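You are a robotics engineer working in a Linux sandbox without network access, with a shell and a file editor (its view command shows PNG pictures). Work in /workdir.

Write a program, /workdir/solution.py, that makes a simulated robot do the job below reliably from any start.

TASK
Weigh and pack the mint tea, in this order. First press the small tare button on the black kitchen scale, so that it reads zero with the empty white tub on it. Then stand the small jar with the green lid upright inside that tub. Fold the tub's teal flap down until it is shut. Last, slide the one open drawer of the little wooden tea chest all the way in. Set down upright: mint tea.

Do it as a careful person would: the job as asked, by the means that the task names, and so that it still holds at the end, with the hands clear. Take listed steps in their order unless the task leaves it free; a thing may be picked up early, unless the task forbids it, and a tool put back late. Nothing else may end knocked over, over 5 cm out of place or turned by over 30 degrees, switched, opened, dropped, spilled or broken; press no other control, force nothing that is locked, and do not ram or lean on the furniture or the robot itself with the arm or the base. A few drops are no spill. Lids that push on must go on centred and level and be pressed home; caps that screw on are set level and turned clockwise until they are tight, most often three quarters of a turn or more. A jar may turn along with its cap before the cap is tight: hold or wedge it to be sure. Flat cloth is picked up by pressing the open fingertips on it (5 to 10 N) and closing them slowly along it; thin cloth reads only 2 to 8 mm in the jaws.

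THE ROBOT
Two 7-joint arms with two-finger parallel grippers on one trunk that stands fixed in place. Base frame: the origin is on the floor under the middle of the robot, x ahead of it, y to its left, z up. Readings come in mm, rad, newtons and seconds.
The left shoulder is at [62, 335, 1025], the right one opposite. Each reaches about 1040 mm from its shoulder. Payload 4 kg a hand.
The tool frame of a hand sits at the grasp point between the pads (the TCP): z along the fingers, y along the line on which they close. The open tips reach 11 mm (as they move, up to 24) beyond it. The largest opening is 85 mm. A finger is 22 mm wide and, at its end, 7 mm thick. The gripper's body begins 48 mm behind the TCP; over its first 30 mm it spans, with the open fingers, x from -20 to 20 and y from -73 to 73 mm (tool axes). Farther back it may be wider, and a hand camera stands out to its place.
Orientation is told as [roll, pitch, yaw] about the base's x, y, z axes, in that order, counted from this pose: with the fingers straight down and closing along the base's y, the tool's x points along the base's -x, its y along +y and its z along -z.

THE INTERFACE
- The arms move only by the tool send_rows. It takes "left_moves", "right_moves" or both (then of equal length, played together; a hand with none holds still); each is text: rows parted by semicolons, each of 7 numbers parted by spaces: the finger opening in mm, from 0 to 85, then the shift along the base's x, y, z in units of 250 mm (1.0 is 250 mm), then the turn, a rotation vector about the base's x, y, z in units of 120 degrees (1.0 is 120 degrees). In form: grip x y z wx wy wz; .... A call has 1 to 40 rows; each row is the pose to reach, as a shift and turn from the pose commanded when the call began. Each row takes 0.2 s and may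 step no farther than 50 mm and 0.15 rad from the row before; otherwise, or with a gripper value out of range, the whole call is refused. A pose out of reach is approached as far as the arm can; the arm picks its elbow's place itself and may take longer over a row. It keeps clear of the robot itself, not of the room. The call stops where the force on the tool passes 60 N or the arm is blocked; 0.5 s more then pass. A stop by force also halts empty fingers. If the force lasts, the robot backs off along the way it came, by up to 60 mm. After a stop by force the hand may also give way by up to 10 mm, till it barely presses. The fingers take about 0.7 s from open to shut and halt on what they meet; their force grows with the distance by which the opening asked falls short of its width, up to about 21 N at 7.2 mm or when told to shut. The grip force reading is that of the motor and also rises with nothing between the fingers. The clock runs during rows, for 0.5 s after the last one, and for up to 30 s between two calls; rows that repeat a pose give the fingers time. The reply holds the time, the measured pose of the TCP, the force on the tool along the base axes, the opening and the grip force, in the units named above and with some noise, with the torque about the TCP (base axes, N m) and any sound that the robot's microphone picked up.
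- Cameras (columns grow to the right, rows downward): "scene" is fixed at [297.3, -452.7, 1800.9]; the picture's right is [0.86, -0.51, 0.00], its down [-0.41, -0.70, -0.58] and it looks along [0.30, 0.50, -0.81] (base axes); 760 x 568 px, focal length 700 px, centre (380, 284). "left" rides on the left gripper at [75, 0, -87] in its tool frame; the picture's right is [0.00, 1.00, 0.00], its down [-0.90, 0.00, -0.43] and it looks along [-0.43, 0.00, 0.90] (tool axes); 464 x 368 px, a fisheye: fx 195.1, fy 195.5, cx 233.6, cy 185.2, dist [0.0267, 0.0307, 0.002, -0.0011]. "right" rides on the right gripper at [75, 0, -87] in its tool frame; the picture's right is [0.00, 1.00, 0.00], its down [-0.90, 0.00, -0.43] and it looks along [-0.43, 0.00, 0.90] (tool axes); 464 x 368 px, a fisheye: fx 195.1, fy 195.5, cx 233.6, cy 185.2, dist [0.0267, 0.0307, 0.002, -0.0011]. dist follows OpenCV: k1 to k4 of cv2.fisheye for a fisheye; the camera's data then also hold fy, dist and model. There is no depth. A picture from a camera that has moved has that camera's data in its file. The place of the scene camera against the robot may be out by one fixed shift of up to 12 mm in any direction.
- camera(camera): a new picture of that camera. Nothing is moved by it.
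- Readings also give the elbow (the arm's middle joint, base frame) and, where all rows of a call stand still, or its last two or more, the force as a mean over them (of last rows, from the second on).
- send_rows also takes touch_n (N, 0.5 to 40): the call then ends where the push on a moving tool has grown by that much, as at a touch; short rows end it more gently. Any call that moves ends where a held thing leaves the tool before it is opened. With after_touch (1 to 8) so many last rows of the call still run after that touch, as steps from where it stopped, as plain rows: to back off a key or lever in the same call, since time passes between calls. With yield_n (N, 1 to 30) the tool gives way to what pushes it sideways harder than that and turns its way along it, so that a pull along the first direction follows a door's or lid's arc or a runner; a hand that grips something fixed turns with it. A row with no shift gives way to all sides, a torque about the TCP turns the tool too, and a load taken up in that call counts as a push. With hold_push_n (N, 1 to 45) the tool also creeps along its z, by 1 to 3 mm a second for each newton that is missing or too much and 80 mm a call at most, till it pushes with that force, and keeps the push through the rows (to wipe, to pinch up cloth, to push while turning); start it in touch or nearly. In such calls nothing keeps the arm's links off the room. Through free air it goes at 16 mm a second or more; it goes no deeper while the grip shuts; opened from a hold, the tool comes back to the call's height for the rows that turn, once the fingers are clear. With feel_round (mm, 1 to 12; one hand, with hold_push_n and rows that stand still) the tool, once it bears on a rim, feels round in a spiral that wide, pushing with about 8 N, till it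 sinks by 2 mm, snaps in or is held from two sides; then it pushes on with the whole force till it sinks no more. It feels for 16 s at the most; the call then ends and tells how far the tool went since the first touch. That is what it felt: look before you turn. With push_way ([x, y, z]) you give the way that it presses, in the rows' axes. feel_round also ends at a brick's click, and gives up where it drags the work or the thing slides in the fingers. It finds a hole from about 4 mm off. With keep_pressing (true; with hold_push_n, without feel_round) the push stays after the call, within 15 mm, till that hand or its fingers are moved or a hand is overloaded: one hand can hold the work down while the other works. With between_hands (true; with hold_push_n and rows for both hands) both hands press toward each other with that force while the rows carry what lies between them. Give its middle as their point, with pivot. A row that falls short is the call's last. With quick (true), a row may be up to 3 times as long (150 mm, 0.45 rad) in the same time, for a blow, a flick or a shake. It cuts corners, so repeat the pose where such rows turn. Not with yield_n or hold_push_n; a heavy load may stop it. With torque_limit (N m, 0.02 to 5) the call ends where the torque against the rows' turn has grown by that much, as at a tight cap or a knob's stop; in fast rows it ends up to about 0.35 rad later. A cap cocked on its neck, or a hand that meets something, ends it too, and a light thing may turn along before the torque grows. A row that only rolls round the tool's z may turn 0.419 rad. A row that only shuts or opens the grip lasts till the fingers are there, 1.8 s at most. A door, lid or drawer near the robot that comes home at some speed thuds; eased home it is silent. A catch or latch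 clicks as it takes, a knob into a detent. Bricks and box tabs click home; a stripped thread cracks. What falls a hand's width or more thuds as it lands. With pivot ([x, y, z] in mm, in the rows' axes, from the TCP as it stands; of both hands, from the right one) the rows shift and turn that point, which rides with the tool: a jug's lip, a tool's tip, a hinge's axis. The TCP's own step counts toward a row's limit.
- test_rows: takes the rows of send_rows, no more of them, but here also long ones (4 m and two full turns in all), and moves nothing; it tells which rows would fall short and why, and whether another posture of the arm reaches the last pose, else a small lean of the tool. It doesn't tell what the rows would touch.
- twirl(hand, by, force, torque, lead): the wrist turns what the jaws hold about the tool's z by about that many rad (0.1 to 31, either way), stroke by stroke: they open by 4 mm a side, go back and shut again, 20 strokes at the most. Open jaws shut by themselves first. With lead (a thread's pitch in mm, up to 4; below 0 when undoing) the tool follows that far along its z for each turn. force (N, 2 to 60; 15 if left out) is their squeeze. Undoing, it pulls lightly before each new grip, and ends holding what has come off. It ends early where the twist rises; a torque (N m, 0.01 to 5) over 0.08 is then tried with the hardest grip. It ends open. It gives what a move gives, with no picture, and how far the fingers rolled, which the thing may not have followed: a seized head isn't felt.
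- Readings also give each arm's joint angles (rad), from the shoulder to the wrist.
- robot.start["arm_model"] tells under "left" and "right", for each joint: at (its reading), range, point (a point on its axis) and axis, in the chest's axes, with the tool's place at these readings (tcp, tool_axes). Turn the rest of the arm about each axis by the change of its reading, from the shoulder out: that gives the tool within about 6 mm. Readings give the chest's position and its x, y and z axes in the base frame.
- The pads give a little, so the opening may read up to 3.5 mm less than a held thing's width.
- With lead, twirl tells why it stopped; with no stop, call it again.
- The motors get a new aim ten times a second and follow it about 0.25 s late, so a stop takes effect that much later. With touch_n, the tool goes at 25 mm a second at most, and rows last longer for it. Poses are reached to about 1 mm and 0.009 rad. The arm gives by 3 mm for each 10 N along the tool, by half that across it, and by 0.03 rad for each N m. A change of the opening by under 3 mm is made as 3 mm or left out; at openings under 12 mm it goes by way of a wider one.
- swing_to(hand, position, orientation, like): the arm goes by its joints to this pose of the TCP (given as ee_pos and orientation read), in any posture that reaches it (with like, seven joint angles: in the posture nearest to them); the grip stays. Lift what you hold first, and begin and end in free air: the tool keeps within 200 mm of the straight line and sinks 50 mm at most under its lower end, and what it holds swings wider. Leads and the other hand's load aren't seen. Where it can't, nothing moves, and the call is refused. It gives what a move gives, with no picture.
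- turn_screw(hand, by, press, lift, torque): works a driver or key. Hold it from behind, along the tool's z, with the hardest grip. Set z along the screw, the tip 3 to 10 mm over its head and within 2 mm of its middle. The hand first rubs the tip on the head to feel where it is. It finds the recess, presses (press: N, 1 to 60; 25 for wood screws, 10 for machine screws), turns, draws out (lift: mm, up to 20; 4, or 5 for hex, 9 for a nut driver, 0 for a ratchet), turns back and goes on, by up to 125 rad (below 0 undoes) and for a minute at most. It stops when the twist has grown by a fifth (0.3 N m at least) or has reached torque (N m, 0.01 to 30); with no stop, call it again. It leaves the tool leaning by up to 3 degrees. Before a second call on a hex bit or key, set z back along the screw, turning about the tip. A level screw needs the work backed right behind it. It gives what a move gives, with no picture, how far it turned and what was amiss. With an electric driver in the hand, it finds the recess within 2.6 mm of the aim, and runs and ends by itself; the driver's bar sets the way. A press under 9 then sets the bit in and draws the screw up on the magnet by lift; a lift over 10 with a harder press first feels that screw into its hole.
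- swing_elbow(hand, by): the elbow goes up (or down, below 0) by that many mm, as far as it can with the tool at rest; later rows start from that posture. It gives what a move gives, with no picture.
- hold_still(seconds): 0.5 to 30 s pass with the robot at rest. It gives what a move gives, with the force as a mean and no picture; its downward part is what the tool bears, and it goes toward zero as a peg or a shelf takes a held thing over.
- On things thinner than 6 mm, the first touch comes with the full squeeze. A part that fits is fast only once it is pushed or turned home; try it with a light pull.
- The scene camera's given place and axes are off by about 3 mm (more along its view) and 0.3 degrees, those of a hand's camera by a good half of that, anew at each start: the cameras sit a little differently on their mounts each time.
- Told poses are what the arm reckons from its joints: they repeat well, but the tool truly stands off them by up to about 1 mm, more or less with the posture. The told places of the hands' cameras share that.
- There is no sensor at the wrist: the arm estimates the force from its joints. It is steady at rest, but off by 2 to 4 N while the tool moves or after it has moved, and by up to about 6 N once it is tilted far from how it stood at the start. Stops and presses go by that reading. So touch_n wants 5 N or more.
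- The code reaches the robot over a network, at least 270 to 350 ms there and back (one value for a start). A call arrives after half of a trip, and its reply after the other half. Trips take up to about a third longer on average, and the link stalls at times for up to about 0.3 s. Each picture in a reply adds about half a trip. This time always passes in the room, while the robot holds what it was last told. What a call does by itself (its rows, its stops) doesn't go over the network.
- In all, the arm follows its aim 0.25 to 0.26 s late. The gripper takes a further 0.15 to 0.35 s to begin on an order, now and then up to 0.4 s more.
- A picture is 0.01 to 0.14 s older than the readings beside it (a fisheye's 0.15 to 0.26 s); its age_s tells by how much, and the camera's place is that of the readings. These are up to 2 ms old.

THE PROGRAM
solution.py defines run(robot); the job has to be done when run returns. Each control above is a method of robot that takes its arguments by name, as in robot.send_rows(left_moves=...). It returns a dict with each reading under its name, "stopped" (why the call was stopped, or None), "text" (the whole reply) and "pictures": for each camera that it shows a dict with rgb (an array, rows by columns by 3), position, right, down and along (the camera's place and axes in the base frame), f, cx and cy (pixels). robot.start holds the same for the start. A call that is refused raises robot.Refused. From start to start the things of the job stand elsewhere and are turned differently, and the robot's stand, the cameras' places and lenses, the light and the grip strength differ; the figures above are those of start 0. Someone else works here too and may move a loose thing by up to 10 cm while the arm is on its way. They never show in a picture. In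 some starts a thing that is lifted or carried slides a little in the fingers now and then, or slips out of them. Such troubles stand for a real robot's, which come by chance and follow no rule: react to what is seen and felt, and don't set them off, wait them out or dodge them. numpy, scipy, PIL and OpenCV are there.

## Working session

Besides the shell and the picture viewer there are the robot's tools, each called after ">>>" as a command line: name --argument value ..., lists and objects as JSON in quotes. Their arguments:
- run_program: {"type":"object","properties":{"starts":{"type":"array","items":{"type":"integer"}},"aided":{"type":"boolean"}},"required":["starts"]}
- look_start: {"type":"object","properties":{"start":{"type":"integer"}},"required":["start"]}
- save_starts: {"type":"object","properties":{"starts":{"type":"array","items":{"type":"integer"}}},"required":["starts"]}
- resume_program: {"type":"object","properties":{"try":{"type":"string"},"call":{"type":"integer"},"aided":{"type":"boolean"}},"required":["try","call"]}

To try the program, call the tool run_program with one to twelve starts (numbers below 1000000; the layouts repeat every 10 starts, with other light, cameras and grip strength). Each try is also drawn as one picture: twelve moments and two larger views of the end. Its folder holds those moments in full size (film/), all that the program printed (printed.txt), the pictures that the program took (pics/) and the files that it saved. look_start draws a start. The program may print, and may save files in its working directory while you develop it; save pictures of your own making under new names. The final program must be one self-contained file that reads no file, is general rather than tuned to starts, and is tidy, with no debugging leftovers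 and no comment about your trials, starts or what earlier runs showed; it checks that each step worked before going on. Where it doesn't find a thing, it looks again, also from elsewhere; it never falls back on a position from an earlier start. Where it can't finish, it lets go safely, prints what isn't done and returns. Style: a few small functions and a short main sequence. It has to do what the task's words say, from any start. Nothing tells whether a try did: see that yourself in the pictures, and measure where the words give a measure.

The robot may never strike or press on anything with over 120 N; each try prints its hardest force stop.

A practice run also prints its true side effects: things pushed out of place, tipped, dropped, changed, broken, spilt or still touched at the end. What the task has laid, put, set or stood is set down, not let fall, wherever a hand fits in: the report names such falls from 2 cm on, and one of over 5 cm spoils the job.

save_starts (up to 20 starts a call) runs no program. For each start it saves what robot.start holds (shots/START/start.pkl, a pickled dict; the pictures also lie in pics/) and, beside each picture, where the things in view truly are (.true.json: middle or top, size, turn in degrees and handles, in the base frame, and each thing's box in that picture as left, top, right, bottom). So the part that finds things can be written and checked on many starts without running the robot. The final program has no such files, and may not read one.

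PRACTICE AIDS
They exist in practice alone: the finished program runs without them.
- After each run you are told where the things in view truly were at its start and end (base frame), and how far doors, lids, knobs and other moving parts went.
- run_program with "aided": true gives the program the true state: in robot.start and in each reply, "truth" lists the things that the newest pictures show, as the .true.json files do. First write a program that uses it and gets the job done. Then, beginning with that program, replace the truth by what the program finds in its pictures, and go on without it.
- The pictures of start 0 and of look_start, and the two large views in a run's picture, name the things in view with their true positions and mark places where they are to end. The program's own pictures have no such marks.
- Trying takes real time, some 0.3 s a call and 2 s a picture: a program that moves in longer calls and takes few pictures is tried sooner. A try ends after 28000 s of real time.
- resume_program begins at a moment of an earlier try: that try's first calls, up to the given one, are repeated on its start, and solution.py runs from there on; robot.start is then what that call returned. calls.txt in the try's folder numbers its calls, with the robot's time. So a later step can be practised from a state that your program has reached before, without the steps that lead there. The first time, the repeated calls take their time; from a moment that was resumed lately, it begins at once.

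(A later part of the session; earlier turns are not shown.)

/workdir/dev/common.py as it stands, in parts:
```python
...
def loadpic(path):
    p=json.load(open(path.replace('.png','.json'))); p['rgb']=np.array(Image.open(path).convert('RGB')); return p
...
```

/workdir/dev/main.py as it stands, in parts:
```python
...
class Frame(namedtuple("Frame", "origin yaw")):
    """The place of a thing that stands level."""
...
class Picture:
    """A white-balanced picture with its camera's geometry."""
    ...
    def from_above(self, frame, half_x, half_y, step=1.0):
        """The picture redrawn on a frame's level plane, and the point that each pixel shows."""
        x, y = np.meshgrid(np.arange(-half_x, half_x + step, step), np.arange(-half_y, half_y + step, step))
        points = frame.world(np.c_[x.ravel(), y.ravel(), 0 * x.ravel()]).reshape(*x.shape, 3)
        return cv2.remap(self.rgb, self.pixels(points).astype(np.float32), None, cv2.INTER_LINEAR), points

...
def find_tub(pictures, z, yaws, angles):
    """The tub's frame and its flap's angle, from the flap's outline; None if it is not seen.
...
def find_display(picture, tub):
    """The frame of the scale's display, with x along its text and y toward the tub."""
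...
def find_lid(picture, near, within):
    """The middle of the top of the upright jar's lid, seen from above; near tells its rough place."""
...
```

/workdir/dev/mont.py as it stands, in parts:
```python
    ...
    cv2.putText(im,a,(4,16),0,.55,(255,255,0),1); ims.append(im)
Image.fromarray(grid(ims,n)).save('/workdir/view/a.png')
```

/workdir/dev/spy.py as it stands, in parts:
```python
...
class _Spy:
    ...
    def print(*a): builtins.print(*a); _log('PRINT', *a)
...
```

>>> run_program --starts '[410,411,412,413,414,415,416,417,418,419]'

```text
start 410: the program ran to its end; ended at 175 s after 67 calls; force stops 0; side effects: none; picture: runs/044_start410/film.png
truly, at the start (base frame, mm): kitchen scale tare button middle [489.0, -235.0, 959.0], slid to -0.0 (shut 0.0, open 2.0); mint tea jar middle [662.0, 151.0, 966.0], turned -62.0 degrees; dummy keeper tub top [593.0, -180.0, 961.0], turned 0.0 degrees; dummy keeper lid middle [593.0, -122.0, 1071.0], turned to 105.0 degrees (shut 0.0, open 105.0); mint tea drawer middle [846.0, 50.0, 972.0], slid to 115.0 (shut 0.0, open 115.0); dummy keeper tub middle [593.0, -180.0, 988.0], turned 0.0 degrees; kitchen scale middle [575.0, -180.0, 949.0], turned -90.0 degrees
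truly, at the end (base frame, mm): kitchen scale tare button middle [489.0, -235.0, 959.0], slid to -0.0 (shut 0.0, open 2.0); dummy keeper lid middle [593.0, -186.0, 1021.0], turned to -0.0 degrees (shut 0.0, open 105.0); mint tea drawer middle [961.0, 50.0, 972.0], slid to 0.0 (shut 0.0, open 115.0); dummy keeper tub middle [593.0, -180.0, 988.0], turned 0.0 degrees; kitchen scale middle [575.0, -180.0, 949.0], turned -90.0 degrees; mango baby food middle [716.0, 316.0, 995.0], turned -18.0 degrees
truly, parts that move: kitchen scale tare button slides from 0 (shut) to 2 (open) mm: -0 at the start, -0 to 1.5 on the way, -0 at the end; dummy keeper lid turns from 0 (shut) to 105 (open) degrees: 105 at the start, -0 to 105 on the way, -0 at the end; mint tea drawer slides from 0 (shut) to 115 (open) mm: 115 at the start, -0 to 115 on the way, 0 at the end; baby jar carousel turns from 0 (shut) to 360 (open) degrees: -0 at the start, -0 to -0 on the way, -0 at the end; fennel tea drawer slides from 0 (shut) to 115 (open) mm: 0 at the start, 0 to 0 on the way, 0 at the end; rooibos tea drawer slides from 0 (shut) to 115 (open) mm: 0 at the start, 0 to 0 on the way, 0 at the end; berry tea drawer slides from 0 (shut) to 115 (open) mm: 0 at the start, 0 to 0 on the way, 0 at the end; vegetable top drawer slides from 0 (shut) to 420 (open) mm: 0 at the start, 0 to 0 on the way, 0 at the end
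All done.

start 411: the program ran to its end; ended at 197 s after 71 calls; force stops 0; side effects: none; picture: runs/044_start411/film.png
truly, at the start (base frame, mm): kitchen scale tare button middle [594.0, -127.0, 959.0], slid to -0.0 (shut 0.0, open 2.0); mint tea jar middle [766.0, 144.0, 966.0], turned 147.0 degrees; dummy keeper tub top [698.0, -72.0, 961.0], turned 0.0 degrees; dummy keeper lid middle [698.0, -14.0, 1071.0], turned to 105.0 degrees (shut 0.0, open 105.0); mint tea drawer middle [846.0, 50.0, 972.0], slid to 115.0 (shut 0.0, open 115.0); dummy keeper tub middle [698.0, -72.0, 988.0], turned 0.0 degrees; kitchen scale middle [680.0, -72.0, 949.0], turned -90.0 degrees
truly, at the end (base frame, mm): kitchen scale tare button middle [594.0, -127.0, 959.0], slid to -0.0 (shut 0.0, open 2.0); dummy keeper lid middle [698.0, -77.0, 1021.0], turned to -0.0 degrees (shut 0.0, open 105.0); mint tea drawer middle [961.0, 50.0, 972.0], slid to 0.0 (shut 0.0, open 115.0); mango baby food middle [716.0, 316.0, 995.0], turned -18.0 degrees
truly, parts that move: kitchen scale tare button slides from 0 (shut) to 2 (open) mm: -0 at the start, -0 to 1.4 on the way, -0 at the end; dummy keeper lid turns from 0 (shut) to 105 (open) degrees: 105 at the start, -0 to 105 on the way, -0 at the end; mint tea drawer slides from 0 (shut) to 115 (open) mm: 115 at the start, -0 to 115 on the way, 0 at the end; baby jar carousel turns from 0 (shut) to 360 (open) degrees: -0 at the start, -0 to -0 on the way, -0 at the end; berry tea drawer slides from 0 (shut) to 115 (open) mm: 0 at the start, 0 to 0 on the way, 0 at the end; fennel tea drawer slides from 0 (shut) to 115 (open) mm: 0 at the start, 0 to 0 on the way, 0 at the end; camomile tea drawer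 slides from 0 (shut) to 115 (open) mm: 0 at the start, 0 to 0 on the way, 0 at the end; alarm battery flap turns from 0 (shut) to 150 (open) degrees: 0 at the start, 0 to 0 on the way, 0 at the end
All done.

start 412: the program ran to its end; ended at 208 s after 74 calls; force stops 0; side effects: none; picture: runs/044_start412/film.png
truly, at the start (base frame, mm): kitchen scale tare button middle [644.0, -9.0, 959.0], slid to -0.0 (shut 0.0, open 2.0); mint tea jar middle [571.0, 374.0, 966.0], turned 58.0 degrees; dummy keeper tub top [748.0, 46.0, 961.0], turned 0.0 degrees; dummy keeper lid middle [748.0, 104.0, 1071.0], turned to 105.0 degrees (shut 0.0, open 105.0); mint tea drawer middle [896.0, 150.0, 972.0], slid to 115.0 (shut 0.0, open 115.0)
truly, at the end (base frame, mm): kitchen scale tare button middle [644.0, -9.0, 959.0], slid to -0.0 (shut 0.0, open 2.0); dummy keeper tub top [749.0, 47.0, 961.0], turned 0.0 degrees; dummy keeper lid middle [749.0, 41.0, 1021.0], turned to -0.0 degrees (shut 0.0, open 105.0); mint tea drawer middle [1011.0, 150.0, 972.0], slid to 0.0 (shut 0.0, open 115.0)
truly, parts that move: kitchen scale tare button slides from 0 (shut) to 2 (open) mm: -0 at the start, -0 to 0.8 on the way, -0 at the end; dummy keeper lid turns from 0 (shut) to 105 (open) degrees: 105 at the start, -0 to 105 on the way, -0 at the end; mint tea drawer slides from 0 (shut) to 115 (open) mm: 115 at the start, -0 to 115 on the way, 0 at the end; baby jar carousel turns from 0 (shut) to 360 (open) degrees: -0 at the start, -0 to -0 on the way, -0 at the end; berry tea drawer slides from 0 (shut) to 115 (open) mm: 0 at the start, 0 to 0 on the way, 0 at the end; fennel tea drawer slides from 0 (shut) to 115 (open) mm: 0 at the start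, 0 to 0 on the way, 0 at the end; camomile tea drawer slides from 0 (shut) to 115 (open) mm: 0 at the start, 0 to 0 on the way, 0 at the end; alarm battery flap turns from 0 (shut) to 150 (open) degrees: 0 at the start, 0 to 0 on the way, 0 at the end
All done.

start 413: the program ran to its end; ended at 185 s after 69 calls; force stops 0; side effects: none; picture: runs/044_start413/film.png
truly, at the start (base frame, mm): kitchen scale tare button middle [538.0, -185.0, 959.0], slid to -0.0 (shut 0.0, open 2.0); mint tea jar middle [767.0, 3.0, 966.0], turned 67.0 degrees; dummy keeper lid middle [642.0, -72.0, 1071.0], turned to 105.0 degrees (shut 0.0, open 105.0); mint tea drawer middle [846.0, 100.0, 972.0], slid to 115.0 (shut 0.0, open 115.0); dummy keeper tub middle [642.0, -130.0, 988.0], turned 0.0 degrees; kitchen scale middle [624.0, -130.0, 949.0], turned -90.0 degrees
truly, at the end (base frame, mm): kitchen scale tare button middle [538.0, -185.0, 959.0], slid to -0.0 (shut 0.0, open 2.0); dummy keeper tub top [642.0, -130.0, 961.0], turned 0.0 degrees; dummy keeper lid middle [642.0, -136.0, 1021.0], turned to -0.0 degrees (shut 0.0, open 105.0); mint tea drawer middle [961.0, 100.0, 972.0], slid to 0.0 (shut 0.0, open 115.0); dummy keeper tub middle [642.0, -130.0, 988.0], turned 0.0 degrees; kitchen scale middle [624.0, -130.0, 949.0], turned -90.0 degrees; mango baby food middle [716.0, 366.0, 995.0], turned -18.0 degrees; baby jar carousel middle [740.0, 440.0, 969.0], turned to -0.0 degrees (shut 0.0, open 360.0)
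truly, parts that move: kitchen scale tare button slides from 0 (shut) to 2 (open) mm: -0 at the start, -0 to 1.6 on the way, -0 at the end; dummy keeper lid turns from 0 (shut) to 105 (open) degrees: 105 at the start, -0 to 105 on the way, -0 at the end; mint tea drawer slides from 0 (shut) to 115 (open) mm: 115 at the start, -0 to 115 on the way, 0 at the end; baby jar carousel turns from 0 (shut) to 360 (open) degrees: -0 at the start, -0 to -0 on the way, -0 at the end; berry tea drawer slides from 0 (shut) to 115 (open) mm: 0 at the start, 0 to 0 on the way, 0 at the end; fennel tea drawer slides from 0 (shut) to 115 (open) mm: 0 at the start, 0 to 0 on the way, 0 at the end; camomile tea drawer slides from 0 (shut) to 115 (open) mm: 0 at the start, 0 to 0 on the way, 0 at the end; alarm battery flap turns from 0 (shut) to 150 (open) degrees: 0 at the start, 0 to 0 on the way, 0 at the end
All done.

start 414: the program ran to its end; ended at 169 s after 63 calls; force stops 0; side effects: none; picture: runs/044_start414/film.png
truly, at the start (base frame, mm): kitchen scale tare button middle [594.0, -225.0, 959.0], slid to -0.0 (shut 0.0, open 2.0); mint tea jar middle [767.0, 48.0, 966.0], turned 138.0 degrees; dummy keeper lid middle [698.0, -112.0, 1071.0], turned to 105.0 degrees (shut 0.0, open 105.0); mint tea drawer middle [846.0, 100.0, 972.0], slid to 115.0 (shut 0.0, open 115.0)
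truly, at the end (base frame, mm): kitchen scale tare button middle [594.0, -225.0, 959.0], slid to -0.0 (shut 0.0, open 2.0); dummy keeper tub top [699.0, -170.0, 961.0], turned 0.0 degrees; dummy keeper lid middle [699.0, -176.0, 1021.0], turned to -0.0 degrees (shut 0.0, open 105.0); mint tea drawer middle [961.0, 100.0, 972.0], slid to 0.0 (shut 0.0, open 115.0); mango baby food middle [716.0, 366.0, 995.0], turned -18.0 degrees; dummy keeper tub middle [699.0, -170.0, 988.0], turned 0.0 degrees; kitchen scale middle [680.0, -170.0, 949.0], turned -90.0 degrees; baby jar carousel middle [740.0, 440.0, 969.0], turned to -0.0 degrees (shut 0.0, open 360.0)
truly, parts that move: kitchen scale tare button slides from 0 (shut) to 2 (open) mm: -0 at the start, -0 to 1.1 on the way, -0 at the end; dummy keeper lid turns from 0 (shut) to 105 (open) degrees: 105 at the start, -0 to 105 on the way, -0 at the end; mint tea drawer slides from 0 (shut) to 115 (open) mm: 115 at the start, -0 to 115 on the way, 0 at the end; baby jar carousel turns from 0 (shut) to 360 (open) degrees: -0 at the start, -0 to -0 on the way, -0 at the end; alarm battery flap turns from 0 (shut) to 150 (open) degrees: 0 at the start, 0 to 0 on the way, 0 at the end; berry tea drawer slides from 0 (shut) to 115 (open) mm: 0 at the start, 0 to 0 on the way, 0 at the end; camomile tea drawer slides from 0 (shut) to 115 (open) mm: 0 at the start, 0 to 0 on the way, 0 at the end; fennel tea drawer slides from 0 (shut) to 115 (open) mm: 0 at the start, 0 to 0 on the way, 0 at the end
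All done.

start 415: the program ran to its end; ended at 183 s after 68 calls; force stops 0; side effects: none; picture: runs/044_start415/film.png
truly, at the start (base frame, mm): kitchen scale tare button middle [627.0, -185.0, 959.0], slid to -0.0 (shut 0.0, open 2.0); mint tea jar middle [544.0, -51.0, 966.0], turned -158.0 degrees; dummy keeper tub top [731.0, -130.0, 961.0], turned 0.0 degrees; dummy keeper lid middle [731.0, -72.0, 1071.0], turned to 105.0 degrees (shut 0.0, open 105.0); mint tea drawer middle [846.0, 100.0, 972.0], slid to 115.0 (shut 0.0, open 115.0)
truly, at the end (base frame, mm): kitchen scale tare button middle [627.0, -185.0, 959.0], slid to -0.0 (shut 0.0, open 2.0); mint tea jar middle [730.0, -131.0, 988.0], turned -79.0 degrees; dummy keeper tub top [731.0, -129.0, 961.0], turned 0.0 degrees; dummy keeper lid middle [731.0, -135.0, 1021.0], turned to -0.0 degrees (shut 0.0, open 105.0); mint tea drawer middle [961.0, 100.0, 972.0], slid to 0.0 (shut 0.0, open 115.0); mango baby food middle [716.0, 366.0, 995.0], turned -18.0 degrees; baby jar carousel middle [740.0, 440.0, 969.0], turned to -0.0 degrees (shut 0.0, open 360.0)
truly, parts that move: kitchen scale tare button slides from 0 (shut) to 2 (open) mm: -0 at the start, -0 to 0.9 on the way, -0 at the end; dummy keeper lid turns from 0 (shut) to 105 (open) degrees: 105 at the start, -0 to 105 on the way, -0 at the end; mint tea drawer slides from 0 (shut) to 115 (open) mm: 115 at the start, -0 to 115 on the way, 0 at the end; baby jar carousel turns from 0 (shut) to 360 (open) degrees: -0 at the start, -0 to -0 on the way, -0 at the end; berry tea drawer slides from 0 (shut) to 115 (open) mm: 0 at the start, 0 to 0 on the way, 0 at the end; alarm battery flap turns from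 0 (shut) to 150 (open) degrees: 0 at the start, 0 to 0 on the way, 0 at the end; camomile tea drawer slides from 0 (shut) to 115 (open) mm: 0 at the start, 0 to 0 on the way, 0 at the end; fennel tea drawer slides from 0 (shut) to 115 (open) mm: 0 at the start, 0 to 0 on the way, 0 at the end
All done.

start 416: the program ran to its end; ended at 172 s after 66 calls; force stops 0; side effects: none; picture: runs/044_start416/film.png
truly, at the start (base frame, mm): kitchen scale tare button middle [697.0, -235.0, 959.0], slid to -0.0 (shut 0.0, open 2.0); mint tea jar middle [566.0, 130.0, 966.0], turned 97.0 degrees; dummy keeper lid middle [801.0, -122.0, 1071.0], turned to 105.0 degrees (shut 0.0, open 105.0); mint tea drawer middle [846.0, 50.0, 972.0], slid to 115.0 (shut 0.0, open 115.0)
truly, at the end (base frame, mm): kitchen scale tare button middle [697.0, -235.0, 959.0], slid to -0.0 (shut 0.0, open 2.0); mint tea jar middle [799.0, -181.0, 988.0], turned 147.0 degrees; dummy keeper tub top [801.0, -180.0, 961.0], turned 0.0 degrees; dummy keeper lid middle [801.0, -186.0, 1021.0], turned to -0.0 degrees (shut 0.0, open 105.0); mint tea drawer middle [961.0, 50.0, 972.0], slid to 0.0 (shut 0.0, open 115.0); mango baby food middle [716.0, 316.0, 995.0], turned -18.0 degrees; baby jar carousel middle [740.0, 390.0, 969.0], turned to -0.0 degrees (shut 0.0, open 360.0)
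truly, parts that move: kitchen scale tare button slides from 0 (shut) to 2 (open) mm: -0 at the start, -0 to 1 on the way, -0 at the end; dummy keeper lid turns from 0 (shut) to 105 (open) degrees: 105 at the start, -0 to 105 on the way, -0 at the end; mint tea drawer slides from 0 (shut) to 115 (open) mm: 115 at the start, -0 to 115 on the way, 0 at the end; baby jar carousel turns from 0 (shut) to 360 (open) degrees: -0 at the start, -0 to -0 on the way, -0 at the end; alarm battery flap turns from 0 (shut) to 150 (open) degrees: 0 at the start, 0 to 0 on the way, 0 at the end; berry tea drawer slides from 0 (shut) to 115 (open) mm: 0 at the start, 0 to 0 on the way, 0 at the end; camomile tea drawer slides from 0 (shut) to 115 (open) mm: 0 at the start, 0 to 0 on the way, 0 at the end; fennel tea drawer slides from 0 (shut) to 115 (open) mm: 0 at the start, 0 to 0 on the way, 0 at the end
All done.

start 417: the program ran to its end; ended at 182 s after 70 calls; force stops 0; side effects: none; picture: runs/044_start417/film.png
truly, at the start (base frame, mm): kitchen scale tare button middle [511.0, -185.0, 959.0], slid to -0.0 (shut 0.0, open 2.0); mint tea jar middle [714.0, 127.0, 966.0], turned -178.0 degrees; dummy keeper lid middle [615.0, -72.0, 1071.0], turned to 105.0 degrees (shut 0.0, open 105.0); mint tea drawer middle [846.0, 100.0, 972.0], slid to 115.0 (shut 0.0, open 115.0); dummy keeper tub middle [615.0, -130.0, 988.0], turned 0.0 degrees; kitchen scale middle [597.0, -130.0, 949.0], turned -90.0 degrees
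truly, at the end (base frame, mm): kitchen scale tare button middle [511.0, -185.0, 959.0], slid to -0.0 (shut 0.0, open 2.0); dummy keeper lid middle [615.0, -136.0, 1021.0], turned to -0.0 degrees (shut 0.0, open 105.0); mint tea drawer middle [961.0, 100.0, 972.0], slid to 0.0 (shut 0.0, open 115.0); dummy keeper tub middle [615.0, -130.0, 988.0], turned 0.0 degrees; kitchen scale middle [597.0, -130.0, 949.0], turned -90.0 degrees; mango baby food middle [716.0, 366.0, 995.0], turned -18.0 degrees; baby jar carousel middle [740.0, 440.0, 969.0], turned to -0.0 degrees (shut 0.0, open 360.0)
truly, parts that move: kitchen scale tare button slides from 0 (shut) to 2 (open) mm: -0 at the start, -0 to 1 on the way, -0 at the end; dummy keeper lid turns from 0 (shut) to 105 (open) degrees: 105 at the start, -0 to 105 on the way, -0 at the end; mint tea drawer slides from 0 (shut) to 115 (open) mm: 115 at the start, -0 to 115 on the way, 0 at the end; baby jar carousel turns from 0 (shut) to 360 (open) degrees: -0 at the start, -0 to -0 on the way, -0 at the end; fennel tea drawer slides from 0 (shut) to 115 (open) mm: 0 at the start, 0 to 0 on the way, 0 at the end; berry tea drawer slides from 0 (shut) to 115 (open) mm: 0 at the start, 0 to 0 on the way, 0 at the end; rooibos tea drawer slides from 0 (shut) to 115 (open) mm: 0 at the start, 0 to 0 on the way, 0 at the end; breakfast tea drawer slides from 0 (shut) to 115 (open) mm: 0 at the start, 0 to 0 on the way, 0 at the end
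All done.

start 418: the program ran to its end; ended at 200 s after 75 calls; force stops 0; side effects: none; picture: runs/044_start418/film.png
truly, at the start (base frame, mm): kitchen scale tare button middle [512.0, -185.0, 959.0], slid to -0.0 (shut 0.0, open 2.0); mint tea jar middle [521.0, 224.0, 966.0], turned -102.0 degrees; dummy keeper tub top [616.0, -130.0, 961.0], turned 0.0 degrees; dummy keeper lid middle [616.0, -72.0, 1071.0], turned to 105.0 degrees (shut 0.0, open 105.0); mint tea drawer middle [846.0, 100.0, 972.0], slid to 115.0 (shut 0.0, open 115.0); dummy keeper tub middle [616.0, -130.0, 988.0], turned 0.0 degrees; kitchen scale middle [598.0, -130.0, 949.0], turned -90.0 degrees
truly, at the end (base frame, mm): kitchen scale tare button middle [512.0, -185.0, 959.0], slid to -0.0 (shut 0.0, open 2.0); dummy keeper lid middle [616.0, -136.0, 1021.0], turned to -0.0 degrees (shut 0.0, open 105.0); mint tea drawer middle [961.0, 100.0, 972.0], slid to 0.0 (shut 0.0, open 115.0); dummy keeper tub middle [616.0, -130.0, 988.0], turned 0.0 degrees; kitchen scale middle [598.0, -130.0, 949.0], turned -90.0 degrees; mango baby food middle [716.0, 366.0, 995.0], turned -18.0 degrees; baby jar carousel middle [740.0, 440.0, 969.0], turned to -0.0 degrees (shut 0.0, open 360.0)
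truly, parts that move: kitchen scale tare button slides from 0 (shut) to 2 (open) mm: -0 at the start, -0 to 1.6 on the way, -0 at the end; dummy keeper lid turns from 0 (shut) to 105 (open) degrees: 105 at the start, -0 to 105 on the way, -0 at the end; mint tea drawer slides from 0 (shut) to 115 (open) mm: 115 at the start, -0 to 115 on the way, 0 at the end; baby jar carousel turns from 0 (shut) to 360 (open) degrees: -0 at the start, -0 to -0 on the way, -0 at the end; vegetable top drawer slides from 0 (shut) to 420 (open) mm: 0 at the start, 0 to 0 on the way, 0 at the end; rooibos tea drawer slides from 0 (shut) to 115 (open) mm: 0 at the start, 0 to 0 on the way, 0 at the end; fennel tea drawer slides from 0 (shut) to 115 (open) mm: 0 at the start, 0 to 0 on the way, 0 at the end; breakfast tea drawer slides from 0 (shut) to 115 (open) mm: 0 at the start, 0 to 0 on the way, 0 at the end
pack_jar: the jar is not where it was
All done.

start 419: the program ran to its end; ended at 177 s after 67 calls; force stops 0; side effects: none; picture: runs/044_start419/film.png
truly, at the start (base frame, mm): kitchen scale tare button middle [644.0, -162.0, 959.0], slid to -0.0 (shut 0.0, open 2.0); mint tea jar middle [561.0, 119.0, 966.0], turned 89.0 degrees; dummy keeper lid middle [748.0, -49.0, 1071.0], turned to 105.0 degrees (shut 0.0, open 105.0); mint tea drawer middle [896.0, 50.0, 972.0], slid to 115.0 (shut 0.0, open 115.0)
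truly, at the end (base frame, mm): kitchen scale tare button middle [644.0, -162.0, 959.0], slid to -0.0 (shut 0.0, open 2.0); dummy keeper lid middle [748.0, -113.0, 1021.0], turned to -0.0 degrees (shut 0.0, open 105.0); mint tea drawer middle [1011.0, 50.0, 972.0], slid to 0.0 (shut 0.0, open 115.0)
truly, parts that move: kitchen scale tare button slides from 0 (shut) to 2 (open) mm: -0 at the start, -0 to 1.2 on the way, -0 at the end; dummy keeper lid turns from 0 (shut) to 105 (open) degrees: 105 at the start, -0 to 105 on the way, -0 at the end; mint tea drawer slides from 0 (shut) to 115 (open) mm: 115 at the start, -0 to 115 on the way, 0 at the end; baby jar carousel turns from 0 (shut) to 360 (open) degrees: -0 at the start, -0 to -0 on the way, -0 at the end; berry tea drawer slides from 0 (shut) to 115 (open) mm: 0 at the start, 0 to 0 on the way, 0 at the end; fennel tea drawer slides from 0 (shut) to 115 (open) mm: 0 at the start, 0 to 0 on the way, 0 at the end; camomile tea drawer slides from 0 (shut) to 115 (open) mm: 0 at the start, 0 to 0 on the way, 0 at the end; alarm battery flap turns from 0 (shut) to 150 (open) degrees: 0 at the start, 0 to 0 on the way, 0 at the end
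All done.
```

```bash
cd /workdir/dev; cmp main.py ../solution.py && cmp ../solution.py ../runs/044_start410/solution.py && echo same; for d in ../runs/044*; do echo "$(basename $d): $(ls $d/pics/*.png 2>/dev/null | wc -l) pics; $(grep -c . $d/calls.txt) calls"; done; sed -n '14,24p;36,42p' ../runs/044_start418/calls.txt | cut -c1-160; ls ../runs/044_start418/pics | grep png | tr '\n' ' '
```

```text
same
044_start410: 21 pics; 67 calls
044_start411: 21 pics; 71 calls
044_start412: 21 pics; 74 calls
044_start413: 21 pics; 69 calls
044_start414: 21 pics; 63 calls
044_start415: 21 pics; 68 calls
044_start416: 21 pics; 66 calls
044_start417: 21 pics; 70 calls
044_start418: 24 pics; 75 calls
044_start419: 21 pics; 67 calls
14 36.4 s camera
15 39.1 s send_rows
16 43.0 s send_rows
17 44.5 s send_rows
18 46.8 s hold_still
19 47.1 s camera
20 50.4 s send_rows
21 52.4 s send_rows
22 52.8 s camera
23 56.6 s send_rows
24 56.9 s camera
36 91.3 s camera
37 93.6 s send_rows
38 102.6 s send_rows
39 102.9 s camera
40 104.1 s send_rows
41 106.8 s send_rows
42 110.8 s send_rows
000_left.png 000_right.png 000_scene.png 007_right.png 008_left.png 009_scene.png 013_right.png 015_right.png 018_right.png 024_right.png 028_right.png 031_right.png 034_right.png 038_right.png 041_right.png 044_right.png 047_right.png 052_right.png 062_right.png 064_right.png 071_right.png 085_right.png 089_left.png 096_left.png 
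```

```bash
cd /workdir/dev; cat > chk.py <<'E'
from common import *
import main as M, glob, sys
rows=[]
for d in sorted(glob.glob(f'/workdir/runs/{sys.argv[1]}*')):
    fs=sorted(p for p in glob.glob(d+'/pics/*.png') if '/000_' not in p)
    P=[M.Picture(loadpic(f)) for f in fs]
    tub=M.find_tub([P[4]],958,[0],(105,50,0))[0]; disp=M.find_display(P[5],tub)
    def crop(p,fr,hx,hy,st): return np.clip(p.from_above(fr,hx,hy,st)[0][::-1]*255,0,255).astype(np.uint8)
    def fitto(i): return cv2.resize(i,(125,round(125*i.shape[0]/i.shape[1])),interpolation=cv2.INTER_AREA)
    lidplane=M.Frame(tub.origin+[0,0,55],-90)
    opened=[p for p in P[-7:-2] if (r:=M.find_tub([p],958,[0],(105,50,0))) and r[1]>90][-1]
    col=[crop(P[5],disp,40,18,.5),crop(P[6],disp,40,18,.5),crop(opened,lidplane,75,75,.6),crop(P[-3],lidplane,75,75,.6),crop(P[-3],disp,40,18,.5)]
    im=np.vstack([fitto(c) for c in col]); im=np.vstack([np.zeros((16,125,3),np.uint8),im]); cv2.putText(im,d[-3:],(2,13),0,.5,(255,255,0),1)
    rows.append(im)
Image.fromarray(np.hstack(rows)).save('/workdir/view/a.png')
E
python chk.py 044
```

```text
(no output)
```

View /workdir/view/a.png

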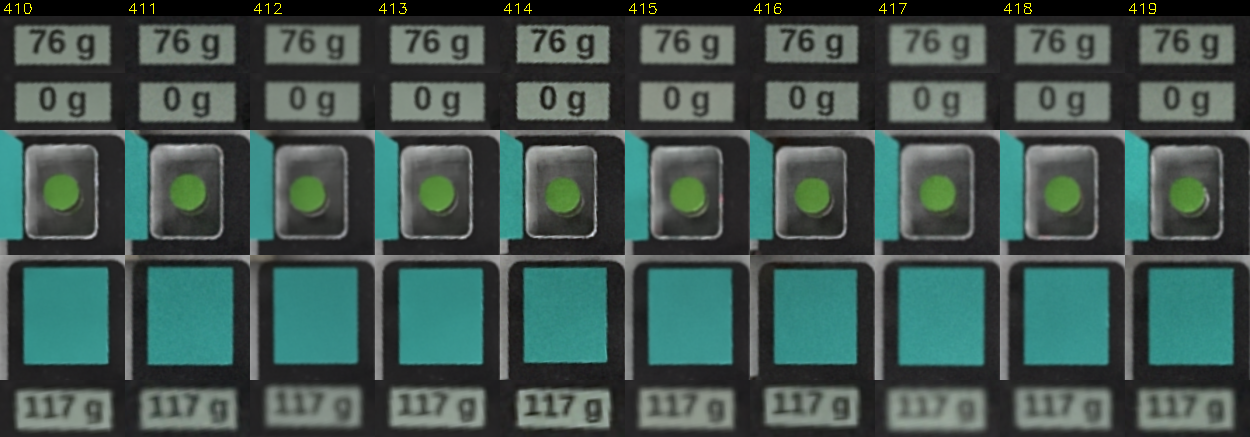

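```bash
cd /workdir/dev; python - <<'E'
from common import *
import main as M
for n in ('031','034','041','044'):
    p=M.Picture(loadpic(f'/workdir/runs/044_start418/pics/{n}_right.png')); r=M.find_lid(p,np.array([521,224,992.]),160); print(n, None if r is None else r.round())
E
```

```text
031 [519. 221. 992.]
034 None
041 [517. 156. 985.]
044 [516. 158. 989.]
```

>>> run_program --starts '[520,521,522,523,524,525,526,527,528,529]'

```text
start 520: the program ran to its end; ended at 177 s after 68 calls; force stops 0; side effects: none; picture: runs/045_start520/film.png
truly, at the start (base frame, mm): kitchen scale tare button middle [489.0, -235.0, 959.0], slid to -0.0 (shut 0.0, open 2.0); mint tea jar middle [662.0, 151.0, 966.0], turned -62.0 degrees; dummy keeper tub top [593.0, -180.0, 961.0], turned 0.0 degrees; dummy keeper lid middle [593.0, -122.0, 1071.0], turned to 105.0 degrees (shut 0.0, open 105.0); mint tea drawer middle [846.0, 50.0, 972.0], slid to 115.0 (shut 0.0, open 115.0); dummy keeper tub middle [593.0, -180.0, 988.0], turned 0.0 degrees; kitchen scale middle [575.0, -180.0, 949.0], turned -90.0 degrees
truly, at the end (base frame, mm): kitchen scale tare button middle [489.0, -235.0, 959.0], slid to -0.0 (shut 0.0, open 2.0); dummy keeper lid middle [593.0, -186.0, 1021.0], turned to -0.0 degrees (shut 0.0, open 105.0); mint tea drawer middle [961.0, 50.0, 972.0], slid to 0.0 (shut 0.0, open 115.0); dummy keeper tub middle [593.0, -180.0, 988.0], turned 0.0 degrees; kitchen scale middle [575.0, -180.0, 949.0], turned -90.0 degrees; mango baby food middle [716.0, 316.0, 995.0], turned -18.0 degrees
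truly, parts that move: kitchen scale tare button slides from 0 (shut) to 2 (open) mm: -0 at the start, -0 to 1.3 on the way, -0 at the end; dummy keeper lid turns from 0 (shut) to 105 (open) degrees: 105 at the start, -0 to 105 on the way, -0 at the end; mint tea drawer slides from 0 (shut) to 115 (open) mm: 115 at the start, -0 to 115 on the way, 0 at the end; baby jar carousel turns from 0 (shut) to 360 (open) degrees: -0 at the start, -0 to -0 on the way, -0 at the end; fennel tea drawer slides from 0 (shut) to 115 (open) mm: 0 at the start, 0 to 0 on the way, 0 at the end; rooibos tea drawer slides from 0 (shut) to 115 (open) mm: 0 at the start, 0 to 0 on the way, 0 at the end; berry tea drawer slides from 0 (shut) to 115 (open) mm: 0 at the start, 0 to 0 on the way, 0 at the end; vegetable top drawer slides from 0 (shut) to 420 (open) mm: 0 at the start, 0 to 0 on the way, 0 at the end
All done.

start 521: the program ran to its end; ended at 184 s after 65 calls; force stops 0; side effects: none; picture: runs/045_start521/film.png
truly, at the start (base frame, mm): kitchen scale tare button middle [594.0, -127.0, 959.0], slid to -0.0 (shut 0.0, open 2.0); mint tea jar middle [766.0, 144.0, 966.0], turned 147.0 degrees; dummy keeper tub top [698.0, -72.0, 961.0], turned 0.0 degrees; dummy keeper lid middle [698.0, -14.0, 1071.0], turned to 105.0 degrees (shut 0.0, open 105.0); mint tea drawer middle [846.0, 50.0, 972.0], slid to 115.0 (shut 0.0, open 115.0); dummy keeper tub middle [698.0, -72.0, 988.0], turned 0.0 degrees; kitchen scale middle [680.0, -72.0, 949.0], turned -90.0 degrees
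truly, at the end (base frame, mm): kitchen scale tare button middle [594.0, -127.0, 959.0], slid to -0.0 (shut 0.0, open 2.0); dummy keeper lid middle [699.0, -77.0, 1021.0], turned to -0.0 degrees (shut 0.0, open 105.0); mint tea drawer middle [961.0, 50.0, 972.0], slid to 0.0 (shut 0.0, open 115.0); mango baby food middle [716.0, 316.0, 995.0], turned -18.0 degrees
truly, parts that move: kitchen scale tare button slides from 0 (shut) to 2 (open) mm: -0 at the start, -0 to 1.6 on the way, -0 at the end; dummy keeper lid turns from 0 (shut) to 105 (open) degrees: 105 at the start, -0 to 105 on the way, -0 at the end; mint tea drawer slides from 0 (shut) to 115 (open) mm: 115 at the start, -0 to 115 on the way, 0 at the end; baby jar carousel turns from 0 (shut) to 360 (open) degrees: -0 at the start, -0 to -0 on the way, -0 at the end; berry tea drawer slides from 0 (shut) to 115 (open) mm: 0 at the start, 0 to 0 on the way, 0 at the end; fennel tea drawer slides from 0 (shut) to 115 (open) mm: 0 at the start, 0 to 0 on the way, 0 at the end; camomile tea drawer slides from 0 (shut) to 115 (open) mm: 0 at the start, 0 to 0 on the way, 0 at the end; alarm battery flap turns from 0 (shut) to 150 (open) degrees: 0 at the start, 0 to 0 on the way, 0 at the end
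All done.

start 522: the program ran to its end; ended at 202 s after 69 calls; force stops 0; side effects: none; picture: runs/045_start522/film.png
truly, at the start (base frame, mm): kitchen scale tare button middle [644.0, -9.0, 959.0], slid to -0.0 (shut 0.0, open 2.0); mint tea jar middle [571.0, 374.0, 966.0], turned 58.0 degrees; dummy keeper tub top [748.0, 46.0, 961.0], turned 0.0 degrees; dummy keeper lid middle [748.0, 104.0, 1071.0], turned to 105.0 degrees (shut 0.0, open 105.0); mint tea drawer middle [896.0, 150.0, 972.0], slid to 115.0 (shut 0.0, open 115.0)
truly, at the end (base frame, mm): kitchen scale tare button middle [644.0, -9.0, 959.0], slid to -0.0 (shut 0.0, open 2.0); dummy keeper tub top [749.0, 45.0, 961.0], turned 0.0 degrees; dummy keeper lid middle [749.0, 39.0, 1021.0], turned to -0.0 degrees (shut 0.0, open 105.0); mint tea drawer middle [1011.0, 150.0, 972.0], slid to 0.0 (shut 0.0, open 115.0)
truly, parts that move: kitchen scale tare button slides from 0 (shut) to 2 (open) mm: -0 at the start, -0 to 1.1 on the way, -0 at the end; dummy keeper lid turns from 0 (shut) to 105 (open) degrees: 105 at the start, -0 to 105 on the way, -0 at the end; mint tea drawer slides from 0 (shut) to 115 (open) mm: 115 at the start, -0 to 115 on the way, 0 at the end; baby jar carousel turns from 0 (shut) to 360 (open) degrees: -0 at the start, -0 to -0 on the way, -0 at the end; berry tea drawer slides from 0 (shut) to 115 (open) mm: 0 at the start, 0 to 0 on the way, 0 at the end; fennel tea drawer slides from 0 (shut) to 115 (open) mm: 0 at the start, 0 to 0 on the way, 0 at the end; camomile tea drawer slides from 0 (shut) to 115 (open) mm: 0 at the start, 0 to 0 on the way, 0 at the end; alarm battery flap turns from 0 (shut) to 150 (open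) degrees: 0 at the start, 0 to 0 on the way, 0 at the end
All done.

start 523: the program ran to its end; ended at 180 s after 69 calls; force stops 0; side effects: none; picture: runs/045_start523/film.png
truly, at the start (base frame, mm): kitchen scale tare button middle [538.0, -185.0, 959.0], slid to -0.0 (shut 0.0, open 2.0); mint tea jar middle [767.0, 3.0, 966.0], turned 67.0 degrees; dummy keeper tub top [642.0, -130.0, 961.0], turned 0.0 degrees; dummy keeper lid middle [642.0, -72.0, 1071.0], turned to 105.0 degrees (shut 0.0, open 105.0); mint tea drawer middle [846.0, 100.0, 972.0], slid to 115.0 (shut 0.0, open 115.0); dummy keeper tub middle [642.0, -130.0, 988.0], turned 0.0 degrees; kitchen scale middle [624.0, -130.0, 949.0], turned -90.0 degrees
truly, at the end (base frame, mm): kitchen scale tare button middle [538.0, -185.0, 959.0], slid to -0.0 (shut 0.0, open 2.0); dummy keeper tub top [642.0, -129.0, 961.0], turned 0.0 degrees; dummy keeper lid middle [642.0, -135.0, 1021.0], turned to -0.0 degrees (shut 0.0, open 105.0); mint tea drawer middle [961.0, 100.0, 972.0], slid to 0.0 (shut 0.0, open 115.0); dummy keeper tub middle [642.0, -129.0, 988.0], turned 0.0 degrees; kitchen scale middle [624.0, -130.0, 949.0], turned -90.0 degrees; mango baby food middle [716.0, 366.0, 995.0], turned -18.0 degrees; baby jar carousel middle [740.0, 440.0, 969.0], turned to -0.0 degrees (shut 0.0, open 360.0)
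truly, parts that move: kitchen scale tare button slides from 0 (shut) to 2 (open) mm: -0 at the start, -0 to 1.4 on the way, -0 at the end; dummy keeper lid turns from 0 (shut) to 105 (open) degrees: 105 at the start, -0 to 105 on the way, -0 at the end; mint tea drawer slides from 0 (shut) to 115 (open) mm: 115 at the start, -0 to 115 on the way, 0 at the end; baby jar carousel turns from 0 (shut) to 360 (open) degrees: -0 at the start, -0 to -0 on the way, -0 at the end; berry tea drawer slides from 0 (shut) to 115 (open) mm: 0 at the start, 0 to 0 on the way, 0 at the end; fennel tea drawer slides from 0 (shut) to 115 (open) mm: 0 at the start, 0 to 0 on the way, 0 at the end; camomile tea drawer slides from 0 (shut) to 115 (open) mm: 0 at the start, 0 to 0 on the way, 0 at the end; alarm battery flap turns from 0 (shut) to 150 (open) degrees: 0 at the start, 0 to 0 on the way, 0 at the end
All done.

start 524: the program ran to its end; ended at 179 s after 67 calls; force stops 0; side effects: none; picture: runs/045_start524/film.png
truly, at the start (base frame, mm): kitchen scale tare button middle [594.0, -225.0, 959.0], slid to -0.0 (shut 0.0, open 2.0); mint tea jar middle [767.0, 48.0, 966.0], turned 138.0 degrees; dummy keeper tub top [698.0, -170.0, 961.0], turned 0.0 degrees; dummy keeper lid middle [698.0, -112.0, 1071.0], turned to 105.0 degrees (shut 0.0, open 105.0); mint tea drawer middle [846.0, 100.0, 972.0], slid to 115.0 (shut 0.0, open 115.0)
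truly, at the end (base frame, mm): kitchen scale tare button middle [594.0, -225.0, 959.0], slid to -0.0 (shut 0.0, open 2.0); dummy keeper tub top [699.0, -170.0, 961.0], turned 0.0 degrees; dummy keeper lid middle [699.0, -176.0, 1021.0], turned to -0.0 degrees (shut 0.0, open 105.0); mint tea drawer middle [958.0, 100.0, 972.0], slid to 3.0 (shut 0.0, open 115.0); mango baby food middle [716.0, 366.0, 995.0], turned -18.0 degrees; dummy keeper tub middle [699.0, -170.0, 988.0], turned 0.0 degrees; kitchen scale middle [680.0, -170.0, 949.0], turned -90.0 degrees; baby jar carousel middle [740.0, 440.0, 969.0], turned to -0.0 degrees (shut 0.0, open 360.0)
truly, parts that move: kitchen scale tare button slides from 0 (shut) to 2 (open) mm: -0 at the start, -0 to 1.3 on the way, -0 at the end; dummy keeper lid turns from 0 (shut) to 105 (open) degrees: 105 at the start, -0 to 105 on the way, -0 at the end; mint tea drawer slides from 0 (shut) to 115 (open) mm: 115 at the start, 3 to 115 on the way, 3 at the end; baby jar carousel turns from 0 (shut) to 360 (open) degrees: -0 at the start, -0 to -0 on the way, -0 at the end; alarm battery flap turns from 0 (shut) to 150 (open) degrees: 0 at the start, 0 to 0 on the way, 0 at the end; berry tea drawer slides from 0 (shut) to 115 (open) mm: 0 at the start, 0 to 0 on the way, 0 at the end; camomile tea drawer slides from 0 (shut) to 115 (open) mm: 0 at the start, 0 to 0 on the way, 0 at the end; fennel tea drawer slides from 0 (shut) to 115 (open) mm: 0 at the start, 0 to 0 on the way, 0 at the end
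All done.

start 525: the program ran to its end; ended at 194 s after 76 calls; force stops 0; side effects: none; picture: runs/045_start525/film.png
truly, at the start (base frame, mm): kitchen scale tare button middle [627.0, -185.0, 959.0], slid to -0.0 (shut 0.0, open 2.0); mint tea jar middle [544.0, -51.0, 966.0], turned -158.0 degrees; dummy keeper lid middle [731.0, -72.0, 1071.0], turned to 105.0 degrees (shut 0.0, open 105.0); mint tea drawer middle [846.0, 100.0, 972.0], slid to 115.0 (shut 0.0, open 115.0)
truly, at the end (base frame, mm): kitchen scale tare button middle [627.0, -185.0, 959.0], slid to -0.0 (shut 0.0, open 2.0); mint tea jar middle [732.0, -130.0, 988.0], turned -83.0 degrees; dummy keeper tub top [732.0, -129.0, 961.0], turned 0.0 degrees; dummy keeper lid middle [732.0, -135.0, 1021.0], turned to -0.0 degrees (shut 0.0, open 105.0); mint tea drawer middle [961.0, 100.0, 972.0], slid to 0.0 (shut 0.0, open 115.0); mango baby food middle [716.0, 366.0, 995.0], turned -18.0 degrees; baby jar carousel middle [740.0, 440.0, 969.0], turned to -0.0 degrees (shut 0.0, open 360.0)
truly, parts that move: kitchen scale tare button slides from 0 (shut) to 2 (open) mm: -0 at the start, -0 to 0.9 on the way, -0 at the end; dummy keeper lid turns from 0 (shut) to 105 (open) degrees: 105 at the start, -0 to 105 on the way, -0 at the end; mint tea drawer slides from 0 (shut) to 115 (open) mm: 115 at the start, -0 to 115 on the way, 0 at the end; baby jar carousel turns from 0 (shut) to 360 (open) degrees: -0 at the start, -0 to -0 on the way, -0 at the end; berry tea drawer slides from 0 (shut) to 115 (open) mm: 0 at the start, 0 to 0 on the way, 0 at the end; alarm battery flap turns from 0 (shut) to 150 (open) degrees: 0 at the start, 0 to 0 on the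 way, 0 at the end; alarm test button slides from 0 (shut) to 3 (open) mm: -0 at the start, -0 to -0 on the way, -0 at the end; camomile tea drawer slides from 0 (shut) to 115 (open) mm: 0 at the start, 0 to 0 on the way, 0 at the end
pack_jar: the jar is not where it was
All done.

start 526: the program ran to its end; ended at 179 s after 67 calls; force stops 0; side effects: none; picture: runs/045_start526/film.png
truly, at the start (base frame, mm): mint tea jar middle [566.0, 130.0, 966.0], turned 97.0 degrees; dummy keeper lid middle [801.0, -122.0, 1071.0], turned to 105.0 degrees (shut 0.0, open 105.0); mint tea drawer middle [846.0, 50.0, 972.0], slid to 115.0 (shut 0.0, open 115.0)
truly, at the end (base frame, mm): kitchen scale tare button middle [697.0, -235.0, 959.0], slid to -0.0 (shut 0.0, open 2.0); mint tea jar middle [801.0, -178.0, 988.0], turned 150.0 degrees; dummy keeper tub top [801.0, -180.0, 961.0], turned 0.0 degrees; dummy keeper lid middle [801.0, -186.0, 1021.0], turned to -0.0 degrees (shut 0.0, open 105.0); mint tea drawer middle [961.0, 50.0, 972.0], slid to 0.0 (shut 0.0, open 115.0); mango baby food middle [716.0, 316.0, 995.0], turned -18.0 degrees
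truly, parts that move: dummy keeper lid turns from 0 (shut) to 105 (open) degrees: 105 at the start, -0 to 105 on the way, -0 at the end; mint tea drawer slides from 0 (shut) to 115 (open) mm: 115 at the start, -0 to 115 on the way, 0 at the end; baby jar carousel turns from 0 (shut) to 360 (open) degrees: -0 at the start, -0 to -0 on the way, -0 at the end; kitchen scale tare button slides from 0 (shut) to 2 (open) mm: -0 at the start, -0 to 1.1 on the way, -0 at the end; alarm battery flap turns from 0 (shut) to 150 (open) degrees: 0 at the start, 0 to 0 on the way, 0 at the end; berry tea drawer slides from 0 (shut) to 115 (open) mm: 0 at the start, 0 to 0 on the way, 0 at the end; camomile tea drawer slides from 0 (shut) to 115 (open) mm: 0 at the start, 0 to 0 on the way, 0 at the end; fennel tea drawer slides from 0 (shut) to 115 (open) mm: 0 at the start, 0 to 0 on the way, 0 at the end
All done.

start 527: the program ran to its end; ended at 184 s after 70 calls; force stops 0; side effects: none; picture: runs/045_start527/film.png
truly, at the start (base frame, mm): kitchen scale tare button middle [511.0, -185.0, 959.0], slid to -0.0 (shut 0.0, open 2.0); mint tea jar middle [714.0, 127.0, 966.0], turned -178.0 degrees; dummy keeper tub top [615.0, -130.0, 961.0], turned 0.0 degrees; dummy keeper lid middle [615.0, -72.0, 1071.0], turned to 105.0 degrees (shut 0.0, open 105.0); mint tea drawer middle [846.0, 100.0, 972.0], slid to 115.0 (shut 0.0, open 115.0); dummy keeper tub middle [615.0, -130.0, 988.0], turned 0.0 degrees; kitchen scale middle [597.0, -130.0, 949.0], turned -90.0 degrees
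truly, at the end (base frame, mm): kitchen scale tare button middle [511.0, -185.0, 959.0], slid to -0.0 (shut 0.0, open 2.0); dummy keeper lid middle [615.0, -136.0, 1021.0], turned to -0.0 degrees (shut 0.0, open 105.0); mint tea drawer middle [961.0, 100.0, 972.0], slid to 0.0 (shut 0.0, open 115.0); dummy keeper tub middle [615.0, -130.0, 988.0], turned -1.0 degrees; kitchen scale middle [597.0, -130.0, 949.0], turned -90.0 degrees; mango baby food middle [716.0, 366.0, 995.0], turned -18.0 degrees; baby jar carousel middle [740.0, 440.0, 969.0], turned to -0.0 degrees (shut 0.0, open 360.0)
truly, parts that move: kitchen scale tare button slides from 0 (shut) to 2 (open) mm: -0 at the start, -0 to 1.4 on the way, -0 at the end; dummy keeper lid turns from 0 (shut) to 105 (open) degrees: 105 at the start, -0 to 105 on the way, -0 at the end; mint tea drawer slides from 0 (shut) to 115 (open) mm: 115 at the start, -0 to 115 on the way, 0 at the end; baby jar carousel turns from 0 (shut) to 360 (open) degrees: -0 at the start, -0 to -0 on the way, -0 at the end; fennel tea drawer slides from 0 (shut) to 115 (open) mm: 0 at the start, 0 to 0 on the way, 0 at the end; berry tea drawer slides from 0 (shut) to 115 (open) mm: 0 at the start, 0 to 0 on the way, 0 at the end; rooibos tea drawer slides from 0 (shut) to 115 (open) mm: 0 at the start, 0 to 0 on the way, 0 at the end; camomile tea drawer slides from 0 (shut) to 115 (open) mm: 0 at the start, 0 to 0 on the way, 0 at the end
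All done.

start 528: the program ran to its end; ended at 179 s after 70 calls; force stops 0; side effects: none; picture: runs/045_start528/film.png
truly, at the start (base frame, mm): kitchen scale tare button middle [512.0, -185.0, 959.0], slid to -0.0 (shut 0.0, open 2.0); mint tea jar middle [521.0, 224.0, 966.0], turned -102.0 degrees; dummy keeper lid middle [616.0, -72.0, 1071.0], turned to 105.0 degrees (shut 0.0, open 105.0); mint tea drawer middle [846.0, 100.0, 972.0], slid to 115.0 (shut 0.0, open 115.0); dummy keeper tub middle [616.0, -130.0, 988.0], turned 0.0 degrees; kitchen scale middle [598.0, -130.0, 949.0], turned -90.0 degrees
truly, at the end (base frame, mm): kitchen scale tare button middle [512.0, -185.0, 959.0], slid to -0.0 (shut 0.0, open 2.0); dummy keeper lid middle [616.0, -135.0, 1021.0], turned to -0.0 degrees (shut 0.0, open 105.0); mint tea drawer middle [961.0, 100.0, 972.0], slid to 0.0 (shut 0.0, open 115.0); dummy keeper tub middle [616.0, -129.0, 988.0], turned 0.0 degrees; kitchen scale middle [598.0, -130.0, 949.0], turned -90.0 degrees; mango baby food middle [716.0, 366.0, 995.0], turned -18.0 degrees; baby jar carousel middle [740.0, 440.0, 969.0], turned to -0.0 degrees (shut 0.0, open 360.0)
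truly, parts that move: kitchen scale tare button slides from 0 (shut) to 2 (open) mm: -0 at the start, -0 to 1.6 on the way, -0 at the end; dummy keeper lid turns from 0 (shut) to 105 (open) degrees: 105 at the start, -0 to 105 on the way, -0 at the end; mint tea drawer slides from 0 (shut) to 115 (open) mm: 115 at the start, -0 to 115 on the way, 0 at the end; baby jar carousel turns from 0 (shut) to 360 (open) degrees: -0 at the start, -0 to -0 on the way, -0 at the end; vegetable top drawer slides from 0 (shut) to 420 (open) mm: 0 at the start, 0 to 0 on the way, 0 at the end; rooibos tea drawer slides from 0 (shut) to 115 (open) mm: 0 at the start, 0 to 0 on the way, 0 at the end; breakfast tea drawer slides from 0 (shut) to 115 (open) mm: 0 at the start, 0 to 0 on the way, 0 at the end; berry tea drawer slides from 0 (shut) to 115 (open) mm: 0 at the start, 0 to 0 on the way, 0 at the end
All done.

start 529: the program ran to its end; ended at 178 s after 70 calls; force stops 0; side effects: none; picture: runs/045_start529/film.png
truly, at the start (base frame, mm): kitchen scale tare button middle [644.0, -162.0, 959.0], slid to -0.0 (shut 0.0, open 2.0); mint tea jar middle [561.0, 119.0, 966.0], turned 89.0 degrees; dummy keeper tub top [748.0, -107.0, 961.0], turned 0.0 degrees; dummy keeper lid middle [748.0, -49.0, 1071.0], turned to 105.0 degrees (shut 0.0, open 105.0); mint tea drawer middle [896.0, 50.0, 972.0], slid to 115.0 (shut 0.0, open 115.0)
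truly, at the end (base frame, mm): kitchen scale tare button middle [644.0, -162.0, 959.0], slid to -0.0 (shut 0.0, open 2.0); dummy keeper lid middle [749.0, -112.0, 1021.0], turned to -0.0 degrees (shut 0.0, open 105.0); mint tea drawer middle [1011.0, 50.0, 972.0], slid to 0.0 (shut 0.0, open 115.0)
truly, parts that move: kitchen scale tare button slides from 0 (shut) to 2 (open) mm: -0 at the start, -0 to 1.2 on the way, -0 at the end; dummy keeper lid turns from 0 (shut) to 105 (open) degrees: 105 at the start, -0 to 105 on the way, -0 at the end; mint tea drawer slides from 0 (shut) to 115 (open) mm: 115 at the start, -0 to 115 on the way, 0 at the end; baby jar carousel turns from 0 (shut) to 360 (open) degrees: -0 at the start, -0 to -0 on the way, -0 at the end; berry tea drawer slides from 0 (shut) to 115 (open) mm: 0 at the start, 0 to 0 on the way, 0 at the end; fennel tea drawer slides from 0 (shut) to 115 (open) mm: 0 at the start, 0 to 0 on the way, 0 at the end; camomile tea drawer slides from 0 (shut) to 115 (open) mm: 0 at the start, 0 to 0 on the way, 0 at the end; alarm battery flap turns from 0 (shut) to 150 (open) degrees: 0 at the start, 0 to 0 on the way, 0 at the end
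All done.
```

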